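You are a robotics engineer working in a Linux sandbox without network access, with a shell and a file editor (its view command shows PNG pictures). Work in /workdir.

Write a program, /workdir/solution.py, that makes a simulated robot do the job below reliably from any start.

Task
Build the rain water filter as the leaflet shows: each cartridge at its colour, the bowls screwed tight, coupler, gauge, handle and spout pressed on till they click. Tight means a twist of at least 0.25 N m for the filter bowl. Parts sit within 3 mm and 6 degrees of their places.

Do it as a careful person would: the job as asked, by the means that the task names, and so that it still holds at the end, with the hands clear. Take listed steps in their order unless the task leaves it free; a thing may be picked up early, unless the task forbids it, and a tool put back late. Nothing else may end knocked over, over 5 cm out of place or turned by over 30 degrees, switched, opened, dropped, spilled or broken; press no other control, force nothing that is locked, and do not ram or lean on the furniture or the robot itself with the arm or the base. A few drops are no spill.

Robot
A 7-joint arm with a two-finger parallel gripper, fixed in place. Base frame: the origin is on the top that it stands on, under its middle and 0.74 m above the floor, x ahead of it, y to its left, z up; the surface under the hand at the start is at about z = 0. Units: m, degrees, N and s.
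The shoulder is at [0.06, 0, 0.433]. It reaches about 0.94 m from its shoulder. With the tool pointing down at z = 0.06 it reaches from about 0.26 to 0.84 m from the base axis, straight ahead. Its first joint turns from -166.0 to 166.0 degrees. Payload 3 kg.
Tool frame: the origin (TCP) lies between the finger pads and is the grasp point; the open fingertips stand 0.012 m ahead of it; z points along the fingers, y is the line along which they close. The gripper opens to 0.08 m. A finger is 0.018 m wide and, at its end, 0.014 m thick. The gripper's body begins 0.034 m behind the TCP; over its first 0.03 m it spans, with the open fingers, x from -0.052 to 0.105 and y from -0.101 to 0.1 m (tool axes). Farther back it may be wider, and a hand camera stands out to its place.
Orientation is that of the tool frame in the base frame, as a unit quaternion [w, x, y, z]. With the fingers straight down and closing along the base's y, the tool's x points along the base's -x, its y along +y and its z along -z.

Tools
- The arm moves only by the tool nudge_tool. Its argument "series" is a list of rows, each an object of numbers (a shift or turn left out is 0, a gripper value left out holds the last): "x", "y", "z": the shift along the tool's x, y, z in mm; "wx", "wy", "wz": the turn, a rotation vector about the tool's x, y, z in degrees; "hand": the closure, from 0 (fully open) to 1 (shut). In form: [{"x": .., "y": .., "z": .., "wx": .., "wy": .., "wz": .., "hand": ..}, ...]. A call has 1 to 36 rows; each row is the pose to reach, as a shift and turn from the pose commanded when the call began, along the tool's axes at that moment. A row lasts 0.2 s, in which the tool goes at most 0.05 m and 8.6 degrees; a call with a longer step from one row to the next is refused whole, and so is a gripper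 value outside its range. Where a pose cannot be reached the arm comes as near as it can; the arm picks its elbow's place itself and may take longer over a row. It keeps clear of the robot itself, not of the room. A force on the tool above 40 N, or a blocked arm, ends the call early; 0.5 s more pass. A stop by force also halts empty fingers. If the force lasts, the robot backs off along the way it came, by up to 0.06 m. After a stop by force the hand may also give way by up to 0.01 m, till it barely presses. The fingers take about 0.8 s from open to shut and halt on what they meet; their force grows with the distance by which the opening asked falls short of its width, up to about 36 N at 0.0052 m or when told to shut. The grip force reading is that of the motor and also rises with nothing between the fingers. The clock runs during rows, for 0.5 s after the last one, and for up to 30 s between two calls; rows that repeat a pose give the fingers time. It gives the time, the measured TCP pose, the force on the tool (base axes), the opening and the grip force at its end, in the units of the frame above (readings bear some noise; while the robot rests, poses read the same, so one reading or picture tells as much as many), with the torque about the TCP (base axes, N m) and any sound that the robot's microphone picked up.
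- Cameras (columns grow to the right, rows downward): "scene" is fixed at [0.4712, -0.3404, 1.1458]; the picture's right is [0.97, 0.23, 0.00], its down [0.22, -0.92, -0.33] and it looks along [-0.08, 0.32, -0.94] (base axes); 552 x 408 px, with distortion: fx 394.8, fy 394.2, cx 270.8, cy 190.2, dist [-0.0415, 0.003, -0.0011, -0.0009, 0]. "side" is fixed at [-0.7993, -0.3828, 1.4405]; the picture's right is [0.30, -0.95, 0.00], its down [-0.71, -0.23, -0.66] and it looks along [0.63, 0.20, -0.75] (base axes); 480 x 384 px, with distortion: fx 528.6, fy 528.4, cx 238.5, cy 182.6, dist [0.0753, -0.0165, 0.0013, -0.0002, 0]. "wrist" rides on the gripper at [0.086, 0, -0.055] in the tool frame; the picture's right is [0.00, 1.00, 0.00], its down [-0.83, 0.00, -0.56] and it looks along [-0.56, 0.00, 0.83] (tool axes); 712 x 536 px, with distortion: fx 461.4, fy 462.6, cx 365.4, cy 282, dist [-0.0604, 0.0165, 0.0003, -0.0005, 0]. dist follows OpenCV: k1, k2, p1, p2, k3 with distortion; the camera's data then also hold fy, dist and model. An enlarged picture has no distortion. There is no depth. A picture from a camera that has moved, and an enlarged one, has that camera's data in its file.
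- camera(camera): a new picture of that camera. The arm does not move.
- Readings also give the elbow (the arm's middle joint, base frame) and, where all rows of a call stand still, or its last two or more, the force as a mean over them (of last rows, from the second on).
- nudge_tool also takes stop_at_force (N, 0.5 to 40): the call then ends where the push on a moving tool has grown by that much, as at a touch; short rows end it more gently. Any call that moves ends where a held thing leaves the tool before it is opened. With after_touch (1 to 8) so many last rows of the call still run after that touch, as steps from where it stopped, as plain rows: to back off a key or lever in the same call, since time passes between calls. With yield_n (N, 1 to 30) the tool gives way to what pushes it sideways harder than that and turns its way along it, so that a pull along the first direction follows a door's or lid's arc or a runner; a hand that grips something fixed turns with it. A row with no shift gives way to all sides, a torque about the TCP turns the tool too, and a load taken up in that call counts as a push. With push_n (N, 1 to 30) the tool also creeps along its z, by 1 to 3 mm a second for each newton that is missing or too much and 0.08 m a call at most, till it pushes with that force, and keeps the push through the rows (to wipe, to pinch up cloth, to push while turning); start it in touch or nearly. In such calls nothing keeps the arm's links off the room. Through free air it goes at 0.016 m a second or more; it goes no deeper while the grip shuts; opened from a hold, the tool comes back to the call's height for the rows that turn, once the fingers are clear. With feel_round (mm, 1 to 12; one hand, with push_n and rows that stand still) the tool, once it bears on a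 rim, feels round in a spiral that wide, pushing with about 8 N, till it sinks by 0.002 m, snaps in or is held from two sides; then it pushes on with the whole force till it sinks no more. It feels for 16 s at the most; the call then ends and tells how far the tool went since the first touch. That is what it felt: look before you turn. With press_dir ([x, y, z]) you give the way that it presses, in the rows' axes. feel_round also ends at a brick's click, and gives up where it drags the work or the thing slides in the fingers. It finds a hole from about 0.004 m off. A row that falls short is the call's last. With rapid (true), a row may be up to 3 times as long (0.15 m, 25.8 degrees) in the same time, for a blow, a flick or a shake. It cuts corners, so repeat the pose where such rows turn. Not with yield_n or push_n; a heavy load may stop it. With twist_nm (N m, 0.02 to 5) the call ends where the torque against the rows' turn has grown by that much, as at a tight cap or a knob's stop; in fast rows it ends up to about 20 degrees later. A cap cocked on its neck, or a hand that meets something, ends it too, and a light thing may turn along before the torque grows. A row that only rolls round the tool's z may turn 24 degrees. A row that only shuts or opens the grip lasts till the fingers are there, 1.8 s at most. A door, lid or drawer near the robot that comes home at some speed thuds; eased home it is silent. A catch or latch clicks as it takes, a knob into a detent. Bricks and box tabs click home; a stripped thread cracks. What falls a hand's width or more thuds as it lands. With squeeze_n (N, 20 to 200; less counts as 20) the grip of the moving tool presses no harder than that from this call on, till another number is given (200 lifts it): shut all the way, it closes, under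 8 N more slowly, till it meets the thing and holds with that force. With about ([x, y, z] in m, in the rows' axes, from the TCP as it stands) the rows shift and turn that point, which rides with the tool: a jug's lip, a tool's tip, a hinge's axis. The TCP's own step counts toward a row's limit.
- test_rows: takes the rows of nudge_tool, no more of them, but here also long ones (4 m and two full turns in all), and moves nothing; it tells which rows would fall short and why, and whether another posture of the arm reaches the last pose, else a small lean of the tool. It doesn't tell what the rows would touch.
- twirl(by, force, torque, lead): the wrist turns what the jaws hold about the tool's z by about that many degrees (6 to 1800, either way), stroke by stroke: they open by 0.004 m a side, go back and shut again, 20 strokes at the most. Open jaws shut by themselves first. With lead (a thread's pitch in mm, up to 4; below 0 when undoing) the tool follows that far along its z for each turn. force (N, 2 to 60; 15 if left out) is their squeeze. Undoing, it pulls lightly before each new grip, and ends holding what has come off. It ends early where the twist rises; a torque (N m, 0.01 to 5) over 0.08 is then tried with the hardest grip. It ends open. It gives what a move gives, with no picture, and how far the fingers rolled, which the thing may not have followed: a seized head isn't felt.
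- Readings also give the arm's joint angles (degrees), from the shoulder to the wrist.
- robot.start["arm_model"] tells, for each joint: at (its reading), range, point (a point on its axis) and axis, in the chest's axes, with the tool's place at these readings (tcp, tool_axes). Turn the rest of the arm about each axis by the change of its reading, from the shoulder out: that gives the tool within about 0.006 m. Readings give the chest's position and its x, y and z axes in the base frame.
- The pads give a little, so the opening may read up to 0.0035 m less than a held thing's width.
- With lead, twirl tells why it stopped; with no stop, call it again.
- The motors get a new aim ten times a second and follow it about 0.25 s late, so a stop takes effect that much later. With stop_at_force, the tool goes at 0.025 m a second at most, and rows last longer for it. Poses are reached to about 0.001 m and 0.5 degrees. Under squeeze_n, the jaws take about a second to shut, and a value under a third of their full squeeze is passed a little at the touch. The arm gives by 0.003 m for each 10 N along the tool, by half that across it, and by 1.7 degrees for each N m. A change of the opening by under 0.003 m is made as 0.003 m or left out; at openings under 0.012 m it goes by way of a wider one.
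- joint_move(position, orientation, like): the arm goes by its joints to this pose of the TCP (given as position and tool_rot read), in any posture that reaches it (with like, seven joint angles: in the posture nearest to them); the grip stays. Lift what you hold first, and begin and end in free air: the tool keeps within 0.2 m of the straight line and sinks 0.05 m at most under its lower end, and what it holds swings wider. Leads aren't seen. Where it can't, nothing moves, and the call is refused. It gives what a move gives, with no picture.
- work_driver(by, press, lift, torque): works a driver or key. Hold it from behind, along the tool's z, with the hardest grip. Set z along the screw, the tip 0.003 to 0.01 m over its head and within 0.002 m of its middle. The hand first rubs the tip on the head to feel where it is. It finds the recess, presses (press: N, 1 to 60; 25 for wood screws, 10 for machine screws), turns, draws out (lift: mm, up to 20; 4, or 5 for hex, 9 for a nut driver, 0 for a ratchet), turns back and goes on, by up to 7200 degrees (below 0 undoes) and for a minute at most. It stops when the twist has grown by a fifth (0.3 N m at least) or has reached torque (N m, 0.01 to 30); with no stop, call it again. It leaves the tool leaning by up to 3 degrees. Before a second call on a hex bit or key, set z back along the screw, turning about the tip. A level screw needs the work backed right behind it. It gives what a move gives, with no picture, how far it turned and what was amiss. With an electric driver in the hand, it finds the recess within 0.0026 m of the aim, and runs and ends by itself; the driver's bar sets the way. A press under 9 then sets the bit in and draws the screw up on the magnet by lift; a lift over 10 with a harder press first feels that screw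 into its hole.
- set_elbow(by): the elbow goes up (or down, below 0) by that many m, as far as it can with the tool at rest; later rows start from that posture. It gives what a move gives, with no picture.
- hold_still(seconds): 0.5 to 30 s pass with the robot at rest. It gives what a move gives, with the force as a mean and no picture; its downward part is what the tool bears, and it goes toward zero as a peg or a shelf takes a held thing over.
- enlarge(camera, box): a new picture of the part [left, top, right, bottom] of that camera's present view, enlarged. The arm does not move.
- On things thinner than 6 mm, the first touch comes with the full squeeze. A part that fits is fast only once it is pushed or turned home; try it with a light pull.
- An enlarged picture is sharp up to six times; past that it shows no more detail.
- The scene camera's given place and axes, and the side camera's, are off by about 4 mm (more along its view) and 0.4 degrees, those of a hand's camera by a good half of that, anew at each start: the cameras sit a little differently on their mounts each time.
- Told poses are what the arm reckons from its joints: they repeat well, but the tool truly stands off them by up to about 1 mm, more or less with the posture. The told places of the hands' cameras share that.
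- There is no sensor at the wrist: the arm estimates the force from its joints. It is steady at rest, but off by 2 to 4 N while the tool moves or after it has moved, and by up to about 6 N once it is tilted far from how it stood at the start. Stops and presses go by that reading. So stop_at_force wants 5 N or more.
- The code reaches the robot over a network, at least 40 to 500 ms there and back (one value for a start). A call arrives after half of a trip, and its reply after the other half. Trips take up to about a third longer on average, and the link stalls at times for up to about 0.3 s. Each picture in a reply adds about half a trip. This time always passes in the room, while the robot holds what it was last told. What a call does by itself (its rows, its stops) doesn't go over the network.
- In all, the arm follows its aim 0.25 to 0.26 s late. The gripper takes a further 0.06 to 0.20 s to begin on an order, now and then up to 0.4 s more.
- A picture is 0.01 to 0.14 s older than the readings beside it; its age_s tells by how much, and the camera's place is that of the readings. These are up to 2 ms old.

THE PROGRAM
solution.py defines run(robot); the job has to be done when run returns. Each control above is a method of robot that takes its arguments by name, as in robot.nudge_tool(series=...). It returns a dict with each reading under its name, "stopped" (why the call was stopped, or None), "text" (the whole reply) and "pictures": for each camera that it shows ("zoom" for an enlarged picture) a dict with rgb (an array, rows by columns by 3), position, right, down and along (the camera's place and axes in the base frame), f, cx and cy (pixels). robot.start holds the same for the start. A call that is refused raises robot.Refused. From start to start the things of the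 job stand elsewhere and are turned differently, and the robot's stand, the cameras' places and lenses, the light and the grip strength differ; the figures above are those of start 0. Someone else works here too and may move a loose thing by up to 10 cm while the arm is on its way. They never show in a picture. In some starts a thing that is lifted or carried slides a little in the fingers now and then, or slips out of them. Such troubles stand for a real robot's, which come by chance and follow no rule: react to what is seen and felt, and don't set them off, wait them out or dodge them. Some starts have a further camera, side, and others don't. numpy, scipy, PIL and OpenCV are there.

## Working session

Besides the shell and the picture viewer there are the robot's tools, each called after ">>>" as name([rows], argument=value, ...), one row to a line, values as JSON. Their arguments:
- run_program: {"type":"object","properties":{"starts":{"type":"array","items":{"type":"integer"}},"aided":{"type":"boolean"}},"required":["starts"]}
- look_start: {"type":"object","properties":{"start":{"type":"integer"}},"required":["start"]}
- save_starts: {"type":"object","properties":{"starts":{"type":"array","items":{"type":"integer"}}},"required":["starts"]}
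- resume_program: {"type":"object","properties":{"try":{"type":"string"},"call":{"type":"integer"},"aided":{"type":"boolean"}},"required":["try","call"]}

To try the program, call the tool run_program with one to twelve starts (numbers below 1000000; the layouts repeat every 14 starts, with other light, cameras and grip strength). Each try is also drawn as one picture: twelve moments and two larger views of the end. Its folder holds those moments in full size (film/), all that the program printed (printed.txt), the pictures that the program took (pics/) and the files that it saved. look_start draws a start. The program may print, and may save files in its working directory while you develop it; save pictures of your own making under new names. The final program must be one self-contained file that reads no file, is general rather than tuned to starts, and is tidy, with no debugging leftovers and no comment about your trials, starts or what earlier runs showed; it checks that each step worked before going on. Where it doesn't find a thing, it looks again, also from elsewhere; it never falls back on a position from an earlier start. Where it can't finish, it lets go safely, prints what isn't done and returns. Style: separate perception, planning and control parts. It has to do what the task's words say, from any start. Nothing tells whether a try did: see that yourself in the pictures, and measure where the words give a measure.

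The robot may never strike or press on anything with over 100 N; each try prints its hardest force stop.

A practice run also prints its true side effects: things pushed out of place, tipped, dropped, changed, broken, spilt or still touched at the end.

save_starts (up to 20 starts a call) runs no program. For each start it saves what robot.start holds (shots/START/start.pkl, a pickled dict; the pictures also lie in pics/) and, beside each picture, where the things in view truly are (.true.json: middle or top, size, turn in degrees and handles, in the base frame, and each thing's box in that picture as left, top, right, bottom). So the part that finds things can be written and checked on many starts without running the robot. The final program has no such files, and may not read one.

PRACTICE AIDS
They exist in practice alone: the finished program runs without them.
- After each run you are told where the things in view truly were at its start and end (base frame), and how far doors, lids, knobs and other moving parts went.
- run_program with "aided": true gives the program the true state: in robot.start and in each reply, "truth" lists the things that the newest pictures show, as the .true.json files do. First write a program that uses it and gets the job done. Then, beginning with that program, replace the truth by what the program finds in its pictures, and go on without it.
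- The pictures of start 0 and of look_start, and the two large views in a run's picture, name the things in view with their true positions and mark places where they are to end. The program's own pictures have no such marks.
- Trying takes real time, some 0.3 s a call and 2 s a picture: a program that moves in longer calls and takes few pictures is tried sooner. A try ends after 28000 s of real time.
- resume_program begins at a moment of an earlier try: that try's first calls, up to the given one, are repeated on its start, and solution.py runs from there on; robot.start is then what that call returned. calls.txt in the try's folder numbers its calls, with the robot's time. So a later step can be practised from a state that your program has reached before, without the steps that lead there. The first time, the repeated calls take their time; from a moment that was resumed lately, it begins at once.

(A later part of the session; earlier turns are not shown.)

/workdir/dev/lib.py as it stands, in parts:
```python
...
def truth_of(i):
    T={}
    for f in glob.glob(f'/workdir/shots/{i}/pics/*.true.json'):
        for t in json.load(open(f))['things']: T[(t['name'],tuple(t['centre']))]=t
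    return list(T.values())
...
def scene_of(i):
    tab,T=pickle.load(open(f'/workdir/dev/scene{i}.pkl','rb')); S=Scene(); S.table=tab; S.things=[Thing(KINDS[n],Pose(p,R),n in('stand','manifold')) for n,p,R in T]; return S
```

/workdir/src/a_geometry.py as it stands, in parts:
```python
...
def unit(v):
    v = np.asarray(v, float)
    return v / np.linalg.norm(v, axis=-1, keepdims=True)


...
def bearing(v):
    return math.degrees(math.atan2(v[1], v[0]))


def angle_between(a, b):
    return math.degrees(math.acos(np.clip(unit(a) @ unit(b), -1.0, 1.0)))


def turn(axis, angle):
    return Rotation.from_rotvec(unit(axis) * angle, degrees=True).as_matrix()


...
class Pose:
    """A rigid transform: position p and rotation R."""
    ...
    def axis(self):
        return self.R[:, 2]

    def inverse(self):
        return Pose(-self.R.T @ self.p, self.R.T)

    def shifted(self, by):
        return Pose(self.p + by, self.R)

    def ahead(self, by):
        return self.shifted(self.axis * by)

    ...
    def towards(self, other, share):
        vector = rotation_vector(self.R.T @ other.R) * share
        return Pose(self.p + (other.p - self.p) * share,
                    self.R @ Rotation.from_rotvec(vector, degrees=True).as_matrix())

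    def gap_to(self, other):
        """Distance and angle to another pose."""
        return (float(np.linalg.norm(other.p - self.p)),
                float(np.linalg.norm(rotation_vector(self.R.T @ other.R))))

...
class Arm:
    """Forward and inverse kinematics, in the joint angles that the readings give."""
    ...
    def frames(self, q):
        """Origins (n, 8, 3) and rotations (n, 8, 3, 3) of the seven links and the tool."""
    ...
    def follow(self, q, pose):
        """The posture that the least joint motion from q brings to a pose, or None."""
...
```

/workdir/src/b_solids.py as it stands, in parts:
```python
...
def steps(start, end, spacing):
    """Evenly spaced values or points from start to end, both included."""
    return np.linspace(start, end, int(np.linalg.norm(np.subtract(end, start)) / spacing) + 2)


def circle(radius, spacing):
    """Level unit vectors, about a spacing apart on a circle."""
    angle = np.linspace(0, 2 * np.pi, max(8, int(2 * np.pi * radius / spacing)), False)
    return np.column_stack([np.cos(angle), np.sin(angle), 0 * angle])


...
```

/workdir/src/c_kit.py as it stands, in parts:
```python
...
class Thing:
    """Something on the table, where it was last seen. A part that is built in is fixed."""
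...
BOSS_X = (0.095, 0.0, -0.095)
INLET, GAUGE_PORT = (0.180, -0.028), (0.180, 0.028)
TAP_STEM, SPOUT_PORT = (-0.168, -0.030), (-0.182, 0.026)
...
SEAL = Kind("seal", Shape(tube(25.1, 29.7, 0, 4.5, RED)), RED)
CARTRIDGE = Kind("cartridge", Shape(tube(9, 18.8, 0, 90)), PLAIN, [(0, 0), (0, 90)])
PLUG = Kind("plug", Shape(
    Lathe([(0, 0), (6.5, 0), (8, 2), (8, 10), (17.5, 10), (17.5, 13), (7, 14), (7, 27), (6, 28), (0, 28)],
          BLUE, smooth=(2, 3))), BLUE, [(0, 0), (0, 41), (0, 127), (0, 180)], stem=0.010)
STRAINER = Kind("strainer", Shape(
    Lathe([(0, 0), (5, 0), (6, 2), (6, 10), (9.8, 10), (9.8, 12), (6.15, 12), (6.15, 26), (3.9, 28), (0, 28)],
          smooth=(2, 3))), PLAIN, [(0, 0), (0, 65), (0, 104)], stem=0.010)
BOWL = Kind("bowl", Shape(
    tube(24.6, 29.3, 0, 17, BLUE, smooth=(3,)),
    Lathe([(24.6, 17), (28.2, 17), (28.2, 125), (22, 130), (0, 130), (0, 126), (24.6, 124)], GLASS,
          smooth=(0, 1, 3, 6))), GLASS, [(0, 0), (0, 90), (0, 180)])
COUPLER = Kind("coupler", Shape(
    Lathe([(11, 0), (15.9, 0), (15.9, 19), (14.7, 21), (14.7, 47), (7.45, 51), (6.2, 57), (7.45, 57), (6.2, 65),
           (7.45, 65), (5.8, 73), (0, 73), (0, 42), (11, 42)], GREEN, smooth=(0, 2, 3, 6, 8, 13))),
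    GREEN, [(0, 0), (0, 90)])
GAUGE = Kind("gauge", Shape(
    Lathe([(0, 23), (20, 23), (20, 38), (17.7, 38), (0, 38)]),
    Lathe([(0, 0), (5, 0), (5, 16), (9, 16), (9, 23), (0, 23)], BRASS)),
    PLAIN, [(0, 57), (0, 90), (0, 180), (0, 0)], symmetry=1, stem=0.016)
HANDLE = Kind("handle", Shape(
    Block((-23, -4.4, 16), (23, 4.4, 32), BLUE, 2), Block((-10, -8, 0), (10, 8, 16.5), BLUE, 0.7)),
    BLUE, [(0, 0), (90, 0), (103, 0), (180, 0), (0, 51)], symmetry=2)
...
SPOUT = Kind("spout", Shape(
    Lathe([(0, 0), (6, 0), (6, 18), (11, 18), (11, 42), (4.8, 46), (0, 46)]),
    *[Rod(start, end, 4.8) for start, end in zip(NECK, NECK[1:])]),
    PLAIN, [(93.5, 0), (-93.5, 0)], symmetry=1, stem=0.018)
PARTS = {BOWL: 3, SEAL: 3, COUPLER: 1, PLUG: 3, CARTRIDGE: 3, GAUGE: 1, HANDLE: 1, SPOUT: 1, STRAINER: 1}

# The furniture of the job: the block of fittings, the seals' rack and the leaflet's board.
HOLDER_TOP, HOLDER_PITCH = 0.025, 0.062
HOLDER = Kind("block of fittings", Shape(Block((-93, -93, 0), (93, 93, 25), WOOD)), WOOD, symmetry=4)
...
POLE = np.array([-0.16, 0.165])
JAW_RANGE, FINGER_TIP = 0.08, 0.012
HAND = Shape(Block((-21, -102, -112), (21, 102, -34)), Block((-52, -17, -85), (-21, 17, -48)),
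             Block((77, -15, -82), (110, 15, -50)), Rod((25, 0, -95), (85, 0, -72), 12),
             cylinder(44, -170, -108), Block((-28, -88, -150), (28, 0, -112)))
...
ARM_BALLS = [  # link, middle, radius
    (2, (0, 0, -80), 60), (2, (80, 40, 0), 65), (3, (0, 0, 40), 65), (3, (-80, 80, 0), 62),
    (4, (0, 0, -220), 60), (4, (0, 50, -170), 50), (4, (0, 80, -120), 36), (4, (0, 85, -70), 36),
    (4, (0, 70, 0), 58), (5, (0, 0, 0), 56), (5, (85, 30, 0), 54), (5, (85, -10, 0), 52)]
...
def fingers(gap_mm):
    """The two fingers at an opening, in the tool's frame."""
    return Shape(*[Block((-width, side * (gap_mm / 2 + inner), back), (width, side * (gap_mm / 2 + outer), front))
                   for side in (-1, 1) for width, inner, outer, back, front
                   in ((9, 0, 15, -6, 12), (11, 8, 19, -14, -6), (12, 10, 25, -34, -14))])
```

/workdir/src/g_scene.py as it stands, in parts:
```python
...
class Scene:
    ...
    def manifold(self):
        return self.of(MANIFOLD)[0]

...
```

```bash
cd /workdir; cat > src/h_plan.py <<'E'
# ======================================================================================
# Planning: free space, grasps, postures and routes
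# ======================================================================================

class Space:
    """The tops of all things as height maps, grown sideways by a few margins."""

    CELL, CORNER, CELLS = 0.002, np.array([-0.6, -1.2]), (1200, 1000)
    MARGINS = np.array([0.002, 0.004, 0.008, 0.014, 0.024, 0.036])

    def __init__(self, scene, but=None):
        heights = np.zeros(self.CELLS, np.float32)
        if scene.table is not None:  # far beyond the table's edge, anything may stand
            heights[:] = 2.0
            cv2.fillConvexPoly(heights, np.int32(self.cells(scene.table)[::-1]).T, 0.0)
            cv2.circle(heights, self.cells(np.zeros(3))[::-1], int(0.64 / self.CELL), 0.0, -1)
        cv2.circle(heights, self.cells(POLE)[::-1], int(0.05 / self.CELL), 2.0, -1)
        for thing in scene.things:
            if thing is not but:
                points = thing.pose(thing.kind.shape.points(0.0014))
                np.maximum.at(heights, self.cells(points), points[:, 2])
        self.maps = []
        for growth in np.diff(self.MARGINS, prepend=0):
            size = 2 * round(growth / self.CELL) + 1
            heights = cv2.dilate(heights, cv2.getStructuringElement(cv2.MORPH_ELLIPSE, (size, size)))
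            self.maps.append(heights)

    def cells(self, points):
        return tuple(np.clip((points[..., axis] - self.CORNER[axis]) / self.CELL + 0.5, 0,
                             self.CELLS[1 - axis] - 1).astype(np.int32) for axis in (1, 0))

    def sunk(self, points, level):
        """How deep the deepest of some points (..., n, 3) lies in the things, grown by a margin."""
        return (self.maps[level][self.cells(points)] - points[..., 2]).max(-1)

    def room(self, points, above=1.0):
        """The greatest margin that sets of points (m, n, 3) keep sideways, and a share of it above things."""
        cells, room = self.cells(points), np.zeros(len(points))
        free = np.arange(len(points))
        for heights, margin in zip(self.maps, self.MARGINS):
            free = free[(points[free, :, 2] - heights[cells[0][free], cells[1][free]]).min(1) > above * margin]
            room[free] = margin
        return room


def placed(points, R, p):
    """Points (n, 3) at each of many poses: (m, n, 3)."""
    return np.float32(points) @ np.float32(R).transpose(0, 2, 1) + np.float32(p)[:, None]


class Grasp:
    """A way to hold a part: the tool's pose in the part's frame, and the width between the fingers."""

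    def __init__(self, pose, width, cost=0.0):
        self.pose, self.width, self.cost = pose, width, cost
        self.opening = min(width + 0.008 + 0.1 * width, JAW_RANGE)
        self.pitch = angle_between(pose.axis, -Z)


@functools.cache
def grasps(kind):
    """The grasps of a part: its grips at every pitch at which the hand stays clear of it."""
    found, hand = [], HAND.points(0.008)
    for (start, end, width, closings, grip_cost), pitch in itertools.product(GRIPS[kind], range(-165, 181, 15)):
        line = np.linspace(start, end, 15) / 1000
        length = np.linalg.norm(line[-1] - line[0])
        tips = fingers(round(width + 1.5)).points(0.002)
        for closing, back in itertools.product(closings, (0.0, 0.003, 0.006, 0.010)):
            R = turn(Z, closing) @ turn(Y, 180 + pitch)
            options = []
            for middle in line:
                pose = Pose(middle, R).ahead(-back)
                x, _, z = pose.inverse()(line).T
                pinched = length * ((np.abs(x) < 0.008) & (z > -0.005) & (z < FINGER_TIP)).mean()
                off_centre = np.linalg.norm(middle - line.mean(0))
                if pinched > min(0.006, 0.6 * length):
                    options.append((grip_cost + 1 - pinched / min(length, 0.016) + 20 * off_centre + 25 * back, pose))
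            for cost, pose in sorted(options, key=lambda option: option[0]):
                if kind.shape.distance(pose(tips)).min() > 0.0003 and kind.shape.distance(pose(hand)).min() > 0.003:
                    found.append(Grasp(pose, width / 1000, cost))
                    break
    return found


class Station:
    """A tool pose among the things, with a way down to it from a posture in free air."""

    def __init__(self, way, posture, cost):
        self.way, self.posture, self.cost = way, posture, cost  # the way's last pose is the lowest

    @property
    def tool(self):
        return self.way[-1]


class Transfer:
    """One pick and one place of a part with the same grasp."""

    def __init__(self, grasp, pick, place, goal):
        self.grasp, self.pick, self.place, self.goal = grasp, pick, place, goal
        self.cost = grasp.cost + pick.cost + place.cost


class Planner:
    """Chooses grasps, postures and routes in the scene as it is now. The part in question is no obstacle."""

    def __init__(self, arm, scene, part=None):
        self.arm, self.scene, self.part, self.space = arm, scene, part, Space(scene, part)
        self.random = scene.random
        ball = unit(np.array([v for v in itertools.product((-1, -0.4, 0, 0.4, 1), repeat=3) if max(map(abs, v)) == 1]))
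        self.ball = ball[ball[:, 2] < 0.1][::2]

    def arm_room(self, q):
        """The room that the links keep from the things, and the hand from the upper arm, in postures (n, 7)."""
        origins, rotations = self.arm.frames(q)
        points = np.concatenate([(origins[:, link] + rotations[:, link] @ np.array(middle) / 1000)[:, None]
                                 + self.ball * radius / 1000 for link, middle, radius in ARM_BALLS], axis=1)
        hand = placed(HAND.points(0.04), rotations[:, -1], origins[:, -1]) - self.arm.shoulder
        upper = unit(origins[:, 2] - self.arm.shoulder)[:, None]
        along = np.clip((hand * upper).sum(-1, keepdims=True), 0, 0.3)
        return np.minimum(self.space.room(points), np.linalg.norm(hand - along * upper, axis=-1).min(1) - 0.07)

    def posture_costs(self, q):
        """Low for an upright elbow, a plain wrist, and joints well inside their ranges."""
        straight_wrist = np.maximum(1 - np.abs(q[:, 5]) / 20, 0) * np.abs(np.sin(np.radians(q[:, 4])))
        return ((np.abs(q[:, 2]) + np.abs(q[:, 4])) / 150 + np.maximum(12 - self.arm.margin(q), 0) ** 2 / 60
                + np.maximum(50 - q[:, 3], 0) ** 2 / 200 + np.maximum(-45 - q[:, 1], 0) / 20 + straight_wrist)

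    def hand_costs(self, R, p, gap):
        """What tilt and narrowness cost at tool poses; infinite where the hand does not fit."""
        costs = 1.2 * (1 + R[:, 2, 2]) + 0.006 * np.degrees(np.arccos(np.clip(-R[:, 2, 2], -1, 1)))
        costs += np.where((R[:, 2, 2] > 0.1) | (np.abs(R[:, 2, 1]) > 0.3), np.inf, 3 * np.abs(R[:, 2, 1]))
        for shape, spacing, above, least in ((fingers(round(1000 * gap)), 0.004, 0.0, 0.002), (HAND, 0.008, 0.7, 0.004)):
            some = np.flatnonzero(costs < np.inf)
            room = self.space.room(placed(shape.points(spacing), R[some], p[some]), above)
            costs[some] += np.where(room < least, np.inf, 0.005 / np.maximum(room, least) - 0.005 / Space.MARGINS[-1])
        return costs

    def trace(self, q, way):
        """The postures along a way of tool poses that begins at q; None if the arm cannot follow it."""
        postures = [q]
        for start, end in zip(way, way[1:]):
            distance, angle = start.gap_to(end)
            for share in steps(0, 1, 1 / max(distance / 0.03, angle / 10, 0.5))[1:]:
                postures.append(self.arm.follow(postures[-1], start.towards(end, share)))
                if postures[-1] is None or np.abs(postures[-1] - postures[-2]).max() > 25:
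                    return None
        postures = np.array(postures)
        return postures if self.arm.margin(postures).min() > 3 and self.arm_room(postures).min() > 0.003 else None

    def way_up(self, tool, gap, body):
        """Tool poses from among the things up to free air, with the part (shape, pose) held or left; or None."""
        shape, pose = body
        hand = np.concatenate([fingers(round(1000 * gap)).points(0.003), HAND.points(0.008)])
        for back in (0.0, 0.04):
            clear = tool.ahead(-back)
            sweep = np.concatenate([clear(hand) + Z * lift for lift in (0.004, 0.01, 0.02, 0.035, 0.05)])
            if shape.distance(pose.inverse()(sweep)).min() > 0.0003 and self.space.sunk(clear(hand), 0) < 0:
                rise = max(0.08 - back / 2, self.space.sunk(pose(shape.points(0.008)), 3) + 0.025)
                return [tool] + [clear] * (back > 0) + [clear.shifted(Z * min(rise, 0.17))]
        return None

    def station(self, tool, gap, body, cost=0.0, near=None):
        """The best posture for a tool pose at a part, as a station; None if there is none."""
        postures = self.arm.postures(tool, 4.0)
        costs = self.posture_costs(postures) + (0 if near is None else np.abs(postures - near).max(1) / 100)
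        way = len(postures) and self.way_up(tool, gap, body)
        if not way:
            return None
        some = np.argsort(costs)[:40]
        room = self.arm_room(postures[some])
        costs = costs[some] + np.where(room < 0.004, np.inf, 0.008 / np.maximum(room, 0.004) - 0.008 / Space.MARGINS[-1])
        for index in np.argsort(costs)[:12:3]:
            traced = self.trace(postures[some[index]], way) if costs[index] < np.inf else None
            if traced is not None:
                return Station(way[::-1], traced[-1], cost + max(costs[index], self.posture_costs(traced).max()))
        return None

    def options(self, grasp, poses):
        """(cost, tool, pose of the part) for a grasp at each of some poses where the hand fits, cheapest first."""
        tools = [pose @ grasp.pose for pose in poses]
        R, p = np.array([tool.R for tool in tools]), np.array([tool.p for tool in tools])
        costs = self.hand_costs(R, p, grasp.opening)
        wrist = np.linalg.norm(p - R[:, :, 2] * self.arm.FLANGE.p[2] - self.arm.shoulder, axis=1)
        costs[wrist > 0.81] = np.inf
        return [(costs[index], tools[index], poses[index]) for index in np.argsort(costs) if costs[index] < np.inf]

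    def best_station(self, grasp, options, limit=np.inf, near=None):
        """The cheapest station among some options, and the part's pose at it."""
        best = (None, None)
        for cost, tool, pose in options:
            if cost + 0.05 < limit:
                station = self.station(tool, grasp.opening, (self.part.kind.shape, pose), cost, near)
                if station and station.cost < limit:
                    best, limit = (station, pose), station.cost
        return best

    def transfer(self, start, goals, pitch=180.0, limit=12.0):
        """The cheapest transfer of the part from a pose to one of some poses, or None."""
        kind = self.part.kind
        starts, ranked = [start @ twin for twin in kind.twins], []
        for grasp in grasps(kind):
            picks = self.options(grasp, starts) if grasp.pitch <= pitch + 1 else []
            places = picks and self.options(grasp, goals)
            if places:
                ranked.append((grasp.cost + picks[0][0] + places[0][0], grasp, picks, places))
        best = None
        for least, grasp, picks, places in sorted(ranked, key=lambda entry: entry[0]):
            if least + 0.2 > limit:
                break
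            pick, _ = self.best_station(grasp, picks, limit - grasp.cost - places[0][0])
            place, goal = self.best_station(grasp, places, limit - grasp.cost - pick.cost) if pick else (None, None)
            if place:
                best = Transfer(grasp, pick, place, goal)
                limit = best.cost
        return best

    def free_spots(self, count=3):
        """Places on the table, within easy reach, with the most room about them."""
        taken = np.uint8(self.space.maps[0] < 0.001)
        outside = np.zeros_like(taken)
        cv2.fillConvexPoly(outside, np.int32(self.space.cells(self.scene.table)[::-1]).T, 1)
        room = cv2.distanceTransform(taken & outside, cv2.DIST_L2, 5)[::5, ::5] * Space.CELL
        spots = np.dstack([*np.indices(room.shape)[::-1] * 5 * Space.CELL + Space.CORNER[:, None, None], 0 * room])
        merit = np.minimum(room, 0.13) - 0.5 * np.abs(np.linalg.norm((spots - self.arm.shoulder)[..., :2], axis=-1) - 0.5)
        merit -= 0.05 * np.linalg.norm(spots - self.part.centre, axis=-1) + (room < self.part.kind.shape.size + 0.01)
        chosen = []
        while len(chosen) < count and merit.max() > -0.5:
            chosen.append(spots.reshape(-1, 3)[merit.argmax()])
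            merit[np.linalg.norm(spots - chosen[-1], axis=-1) < 0.12] = -1.0
        return chosen

    def next_transfer(self, seat):
        """The transfer to make now: to the seat if that is easy, else to a rest on the table that leads there."""
        kind = self.part.kind
        seats = [seat @ twin for twin in kind.twins]
        best = self.transfer(self.part.pose, seats, SEAT_PITCH.get(kind, 90))
        limit, spots = best.cost if best else 20.0, self.free_spots()
        rests = [rest for rest in kind.rests if rest.axis[2] > self.part.pose.axis[2] - 0.1]
        for rest, spot in itertools.product(sorted(rests, key=lambda rest: -rest.axis[2]), spots):
            if limit < 4.0:
                break
            goals = [Pose(spot, turn(Z, yaw)) @ rest.shifted(-rest.R @ kind.shape.centre * (1, 1, 0)) for yaw in range(0, 360, 15)]
            if kind.round and rest.axis[2] < 0.99:
                goals = [goal @ twin for goal in goals[::2] for twin in kind.twins[::6]]
            first = self.transfer(self.part.pose, goals, limit=limit - 2.0)
            then = first and self.transfer(first.goal, seats, SEAT_PITCH.get(kind, 90))
            if first and (then or rest.axis[2] > self.part.pose.axis[2] + 0.1):
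                cost = first.cost + 1.5 + (then.cost if then else 8.0)
                if cost < limit:
                    best, limit = first, cost
                if then:
                    break
        return best


E
python3 - <<'E'
s=open('/workdir/src/c_kit.py').read()
s=s.replace('''
# The furniture of the job:''','''# Where the fingers may pinch a part: the ends of the line between the pads, the width there,
# the turns about z of the closing direction (0 is along y), and a cost.
GRIPS = {
    SEAL: [((0, 27.2, 0.5), (0, 27.2, 4.5), 4.6, [0], 0.0)],
    CARTRIDGE: [((0, 0, 60), (0, 0, 90), 37.6, [0], 0.0), ((0, 0, 25), (0, 0, 60), 37.6, [0], 0.4)],
    PLUG: [((0, 0, 15), (0, 0, 28), 14, [0], 0.0), ((0, 0, 10), (0, 0, 13), 35, [0], 1.5)],
    STRAINER: [((0, 0, 13), (0, 0, 26), 12.3, [0], 0.0), ((0, 0, 10), (0, 0, 12), 19.6, [0], 2.5)],
    BOWL: [((0, 0, 97), (0, 0, 125), 58.6, [0], 0.0), ((0, 0, 50), (0, 0, 85), 58.6, [0], 0.0),
           ((0, 0, 2), (0, 0, 20), 58.6, [0], 0.5)],
    COUPLER: [((0, 0, 28), (0, 0, 47), 29.4, [0], 0.0), ((0, 0, 2), (0, 0, 19), 31.8, [0], 1.5)],
    GAUGE: [((0, 0, 24), (0, 0, 38), 40, range(0, 360, 15), 0.0)],
    HANDLE: [((x, 0, 18), (x, 0, 32), 8.8, [0], abs(x) / 10) for x in (0, -7, 7, -14, 14)]
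    + [((0, 0, 18), (0, 0, 32), 46, [90], 0.5)],
    SPOUT: [((0, 0, 120), (4, 0, 139.5), 9.6, [0, 180], 0.0), ((0, 0, 60), (0, 0, 100), 9.6, [0, 90, 180, 270], 0.3),
            ((0, 0, 22), (0, 0, 42), 22, [0, 90, 180, 270], 0.3)]}
SEAT_PITCH = {SEAL: 0, BOWL: 0}  # these go on only with the fingers straight down

# The furniture of the job:''')
open('/workdir/src/c_kit.py','w').write(s)
E
cat >> dev/lib.py <<'E'
TNAMES={'seal':'bowl seal','cartridge':'cartridge','plug':'plug','strainer':'strainer','bowl':'filter bowl','coupler':'coupler','gauge':'gauge','handle':'handle','spout':'spout'}
def true_scene(i):
    S=scene_of(i); TR=truth_of(i); old=S.things[5:]; S.things=S.things[:5]
    for k in PARTS:
        for t in [x for x in TR if x['name'].endswith(TNAMES[k.name])]:
            c=np.array(t['centre']); R=turn(Z,t['yaw'])
            if t['tilt']>5:
                o=min([x for x in old if x.kind is k],key=lambda x:np.linalg.norm(x.centre-c)); a=o.pose.axis*(1 if abs(angle_between(o.pose.axis,Z)-t['tilt'])<10 else -1)
                rest=min(k.rests,key=lambda r:abs(angle_between(r.axis,Z)-t['tilt'])); P=Pose(R=turn(Z,bearing(a)))@rest; P=P.shifted((c-P(k.shape.centre))*[1,1,0])
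            else: P=Pose([c[0],c[1],t['foot_top_z'][0]],R)
            if k is not SPOUT: S.things.append(Thing(k,P)); S.things[-1].name=t['name']
        if len(S.of(k))<PARTS[k] and k is not SPOUT: S.things+=[x for x in old if x.kind is k]
    g=S.of(GAUGE)[0].pose; H=Pose([*g.p[:2],0],g.R); S.of(HOLDER)[0].pose=H; S.things.append(Thing(SPOUT,H@Pose([.062,.062,.007])))
    return S
def seats_of(M):
    out=[(SEAL,M@Pose([x,0,.04])) for x in BOSS_X]+[(CARTRIDGE,M@Pose([x,0,.058])) for x in BOSS_X]+[(PLUG,M@Pose([x,0,.138])) for x in BOSS_X]+[(BOWL,M@Pose([x,0,.045])) for x in BOSS_X]
    return out+[(STRAINER,M@Pose([*INLET,.062])),(COUPLER,M@Pose([*INLET,.05])),(GAUGE,M@Pose([*GAUGE_PORT,.042],turn(Z,180))),(HANDLE,M@Pose([*TAP_STEM,.052])),(SPOUT,M@Pose([*SPOUT_PORT,.044],turn(Z,90)))]
E
cat > /tmp/t4.py <<'E'
exec(open('/workdir/dev/lib.py').read())
arm=Arm(pickle.load(open('/workdir/shots/0/start.pkl','rb')))
t=time.time(); n={k.name:len(grasps(k)) for k in PARTS}
if sys.argv[1]=='0': print(n,'%.1f'%(time.time()-t))
for i in map(int,sys.argv[1:]):
    S=true_scene(i); s=''; T0=time.time()
    for k,seat in seats_of(S.manifold.pose):
        part=[t for t in S.of(k) if not t.fixed]; part=min(part,key=lambda t:np.linalg.norm(t.centre-seat.p)) if k is not CARTRIDGE else [t for t in part if t.name.startswith(['mesh','sed','carb'][3-len(part)])][0]
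        s+=' '+k.name[:3]
        for step in range(3):
            t=time.time(); tr=Planner(arm,S,part).next_transfer(seat)
            if tr is None: s+=':FAIL'; break
            tl=lambda st:angle_between(st.tool.axis,-Z)
            s+=':%.1f'%tr.cost+('(%.0f>%.0f)'%(tl(tr.pick),tl(tr.place)) if tl(tr.pick)+tl(tr.place)>5 else '')+('[%.0fs]'%(time.time()-t) if time.time()-t>4 else ''); part.pose=tr.goal
            if np.linalg.norm(tr.goal.p-seat.p)<1e-6: break
        part.pose=seat; part.fixed=True
    print(i,s,'%.0fs'%(time.time()-T0),flush=True)
E
timeout 500 python3 /tmp/t4.py 0 2
```

```text
{'bowl': 126, 'seal': 0, 'coupler': 154, 'plug': 150, 'cartridge': 150, 'gauge': 2304, 'handle': 515, 'spout': 517, 'strainer': 167} 24.7
0  sea:FAIL sea:FAIL sea:FAIL car:0.1 car:0.4(15>15) car:1.2(30>30)[8s] plu:FAIL plu:0.5(15>15) plu:1.4(30>30)[5s] bow:0.3 bow:1.9(15>75):1.1 bow:3.2(33>60)[15s]:FAIL str:0.9(15>15) cou:1.4(30>30) gau:3.7(15>15):0.8 han:FAIL spo:4.0(45>45) 57s
2  sea:FAIL sea:FAIL sea:FAIL car:0.6(30>30)[6s] car:1.6(45>45)[11s] car:2.3(60>60)[8s] plu:1.2(30>30)[5s] plu:FAIL plu:2.9(60>60)[6s] bow:2.1(15>75)[15s]:FAIL bow:1.3(30>60)[9s]:FAIL bow:1.5(15>75)[6s]:FAIL str:0.6 cou:1.3(30>30)[5s] gau:3.8(30>30) han:3.9(45>45) spo:3.1(60>60) 109s
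```

```bash
cd /workdir && ls && wc -l src/*.py dev/*.py
```

```text
dev
pics
runs
shots
solution.py
src
start0
  209 src/a_geometry.py
  224 src/b_solids.py
  154 src/c_kit.py
  114 src/d_view.py
  136 src/e_fit.py
  179 src/f_find.py
  130 src/g_scene.py
  256 src/h_plan.py
   44 dev/bundle.py
   69 dev/exp_lib.py
   44 dev/explore_lib.py
   15 dev/fk_test.py
   26 dev/kin0.py
   56 dev/lib.py
   13 dev/lm.py
   12 dev/mont.py
   30 dev/ortho.py
    7 dev/spy.py
   17 dev/t1.py
   12 dev/t2.py
   22 dev/t3.py
   21 dev/t4.py
 1790 total
```

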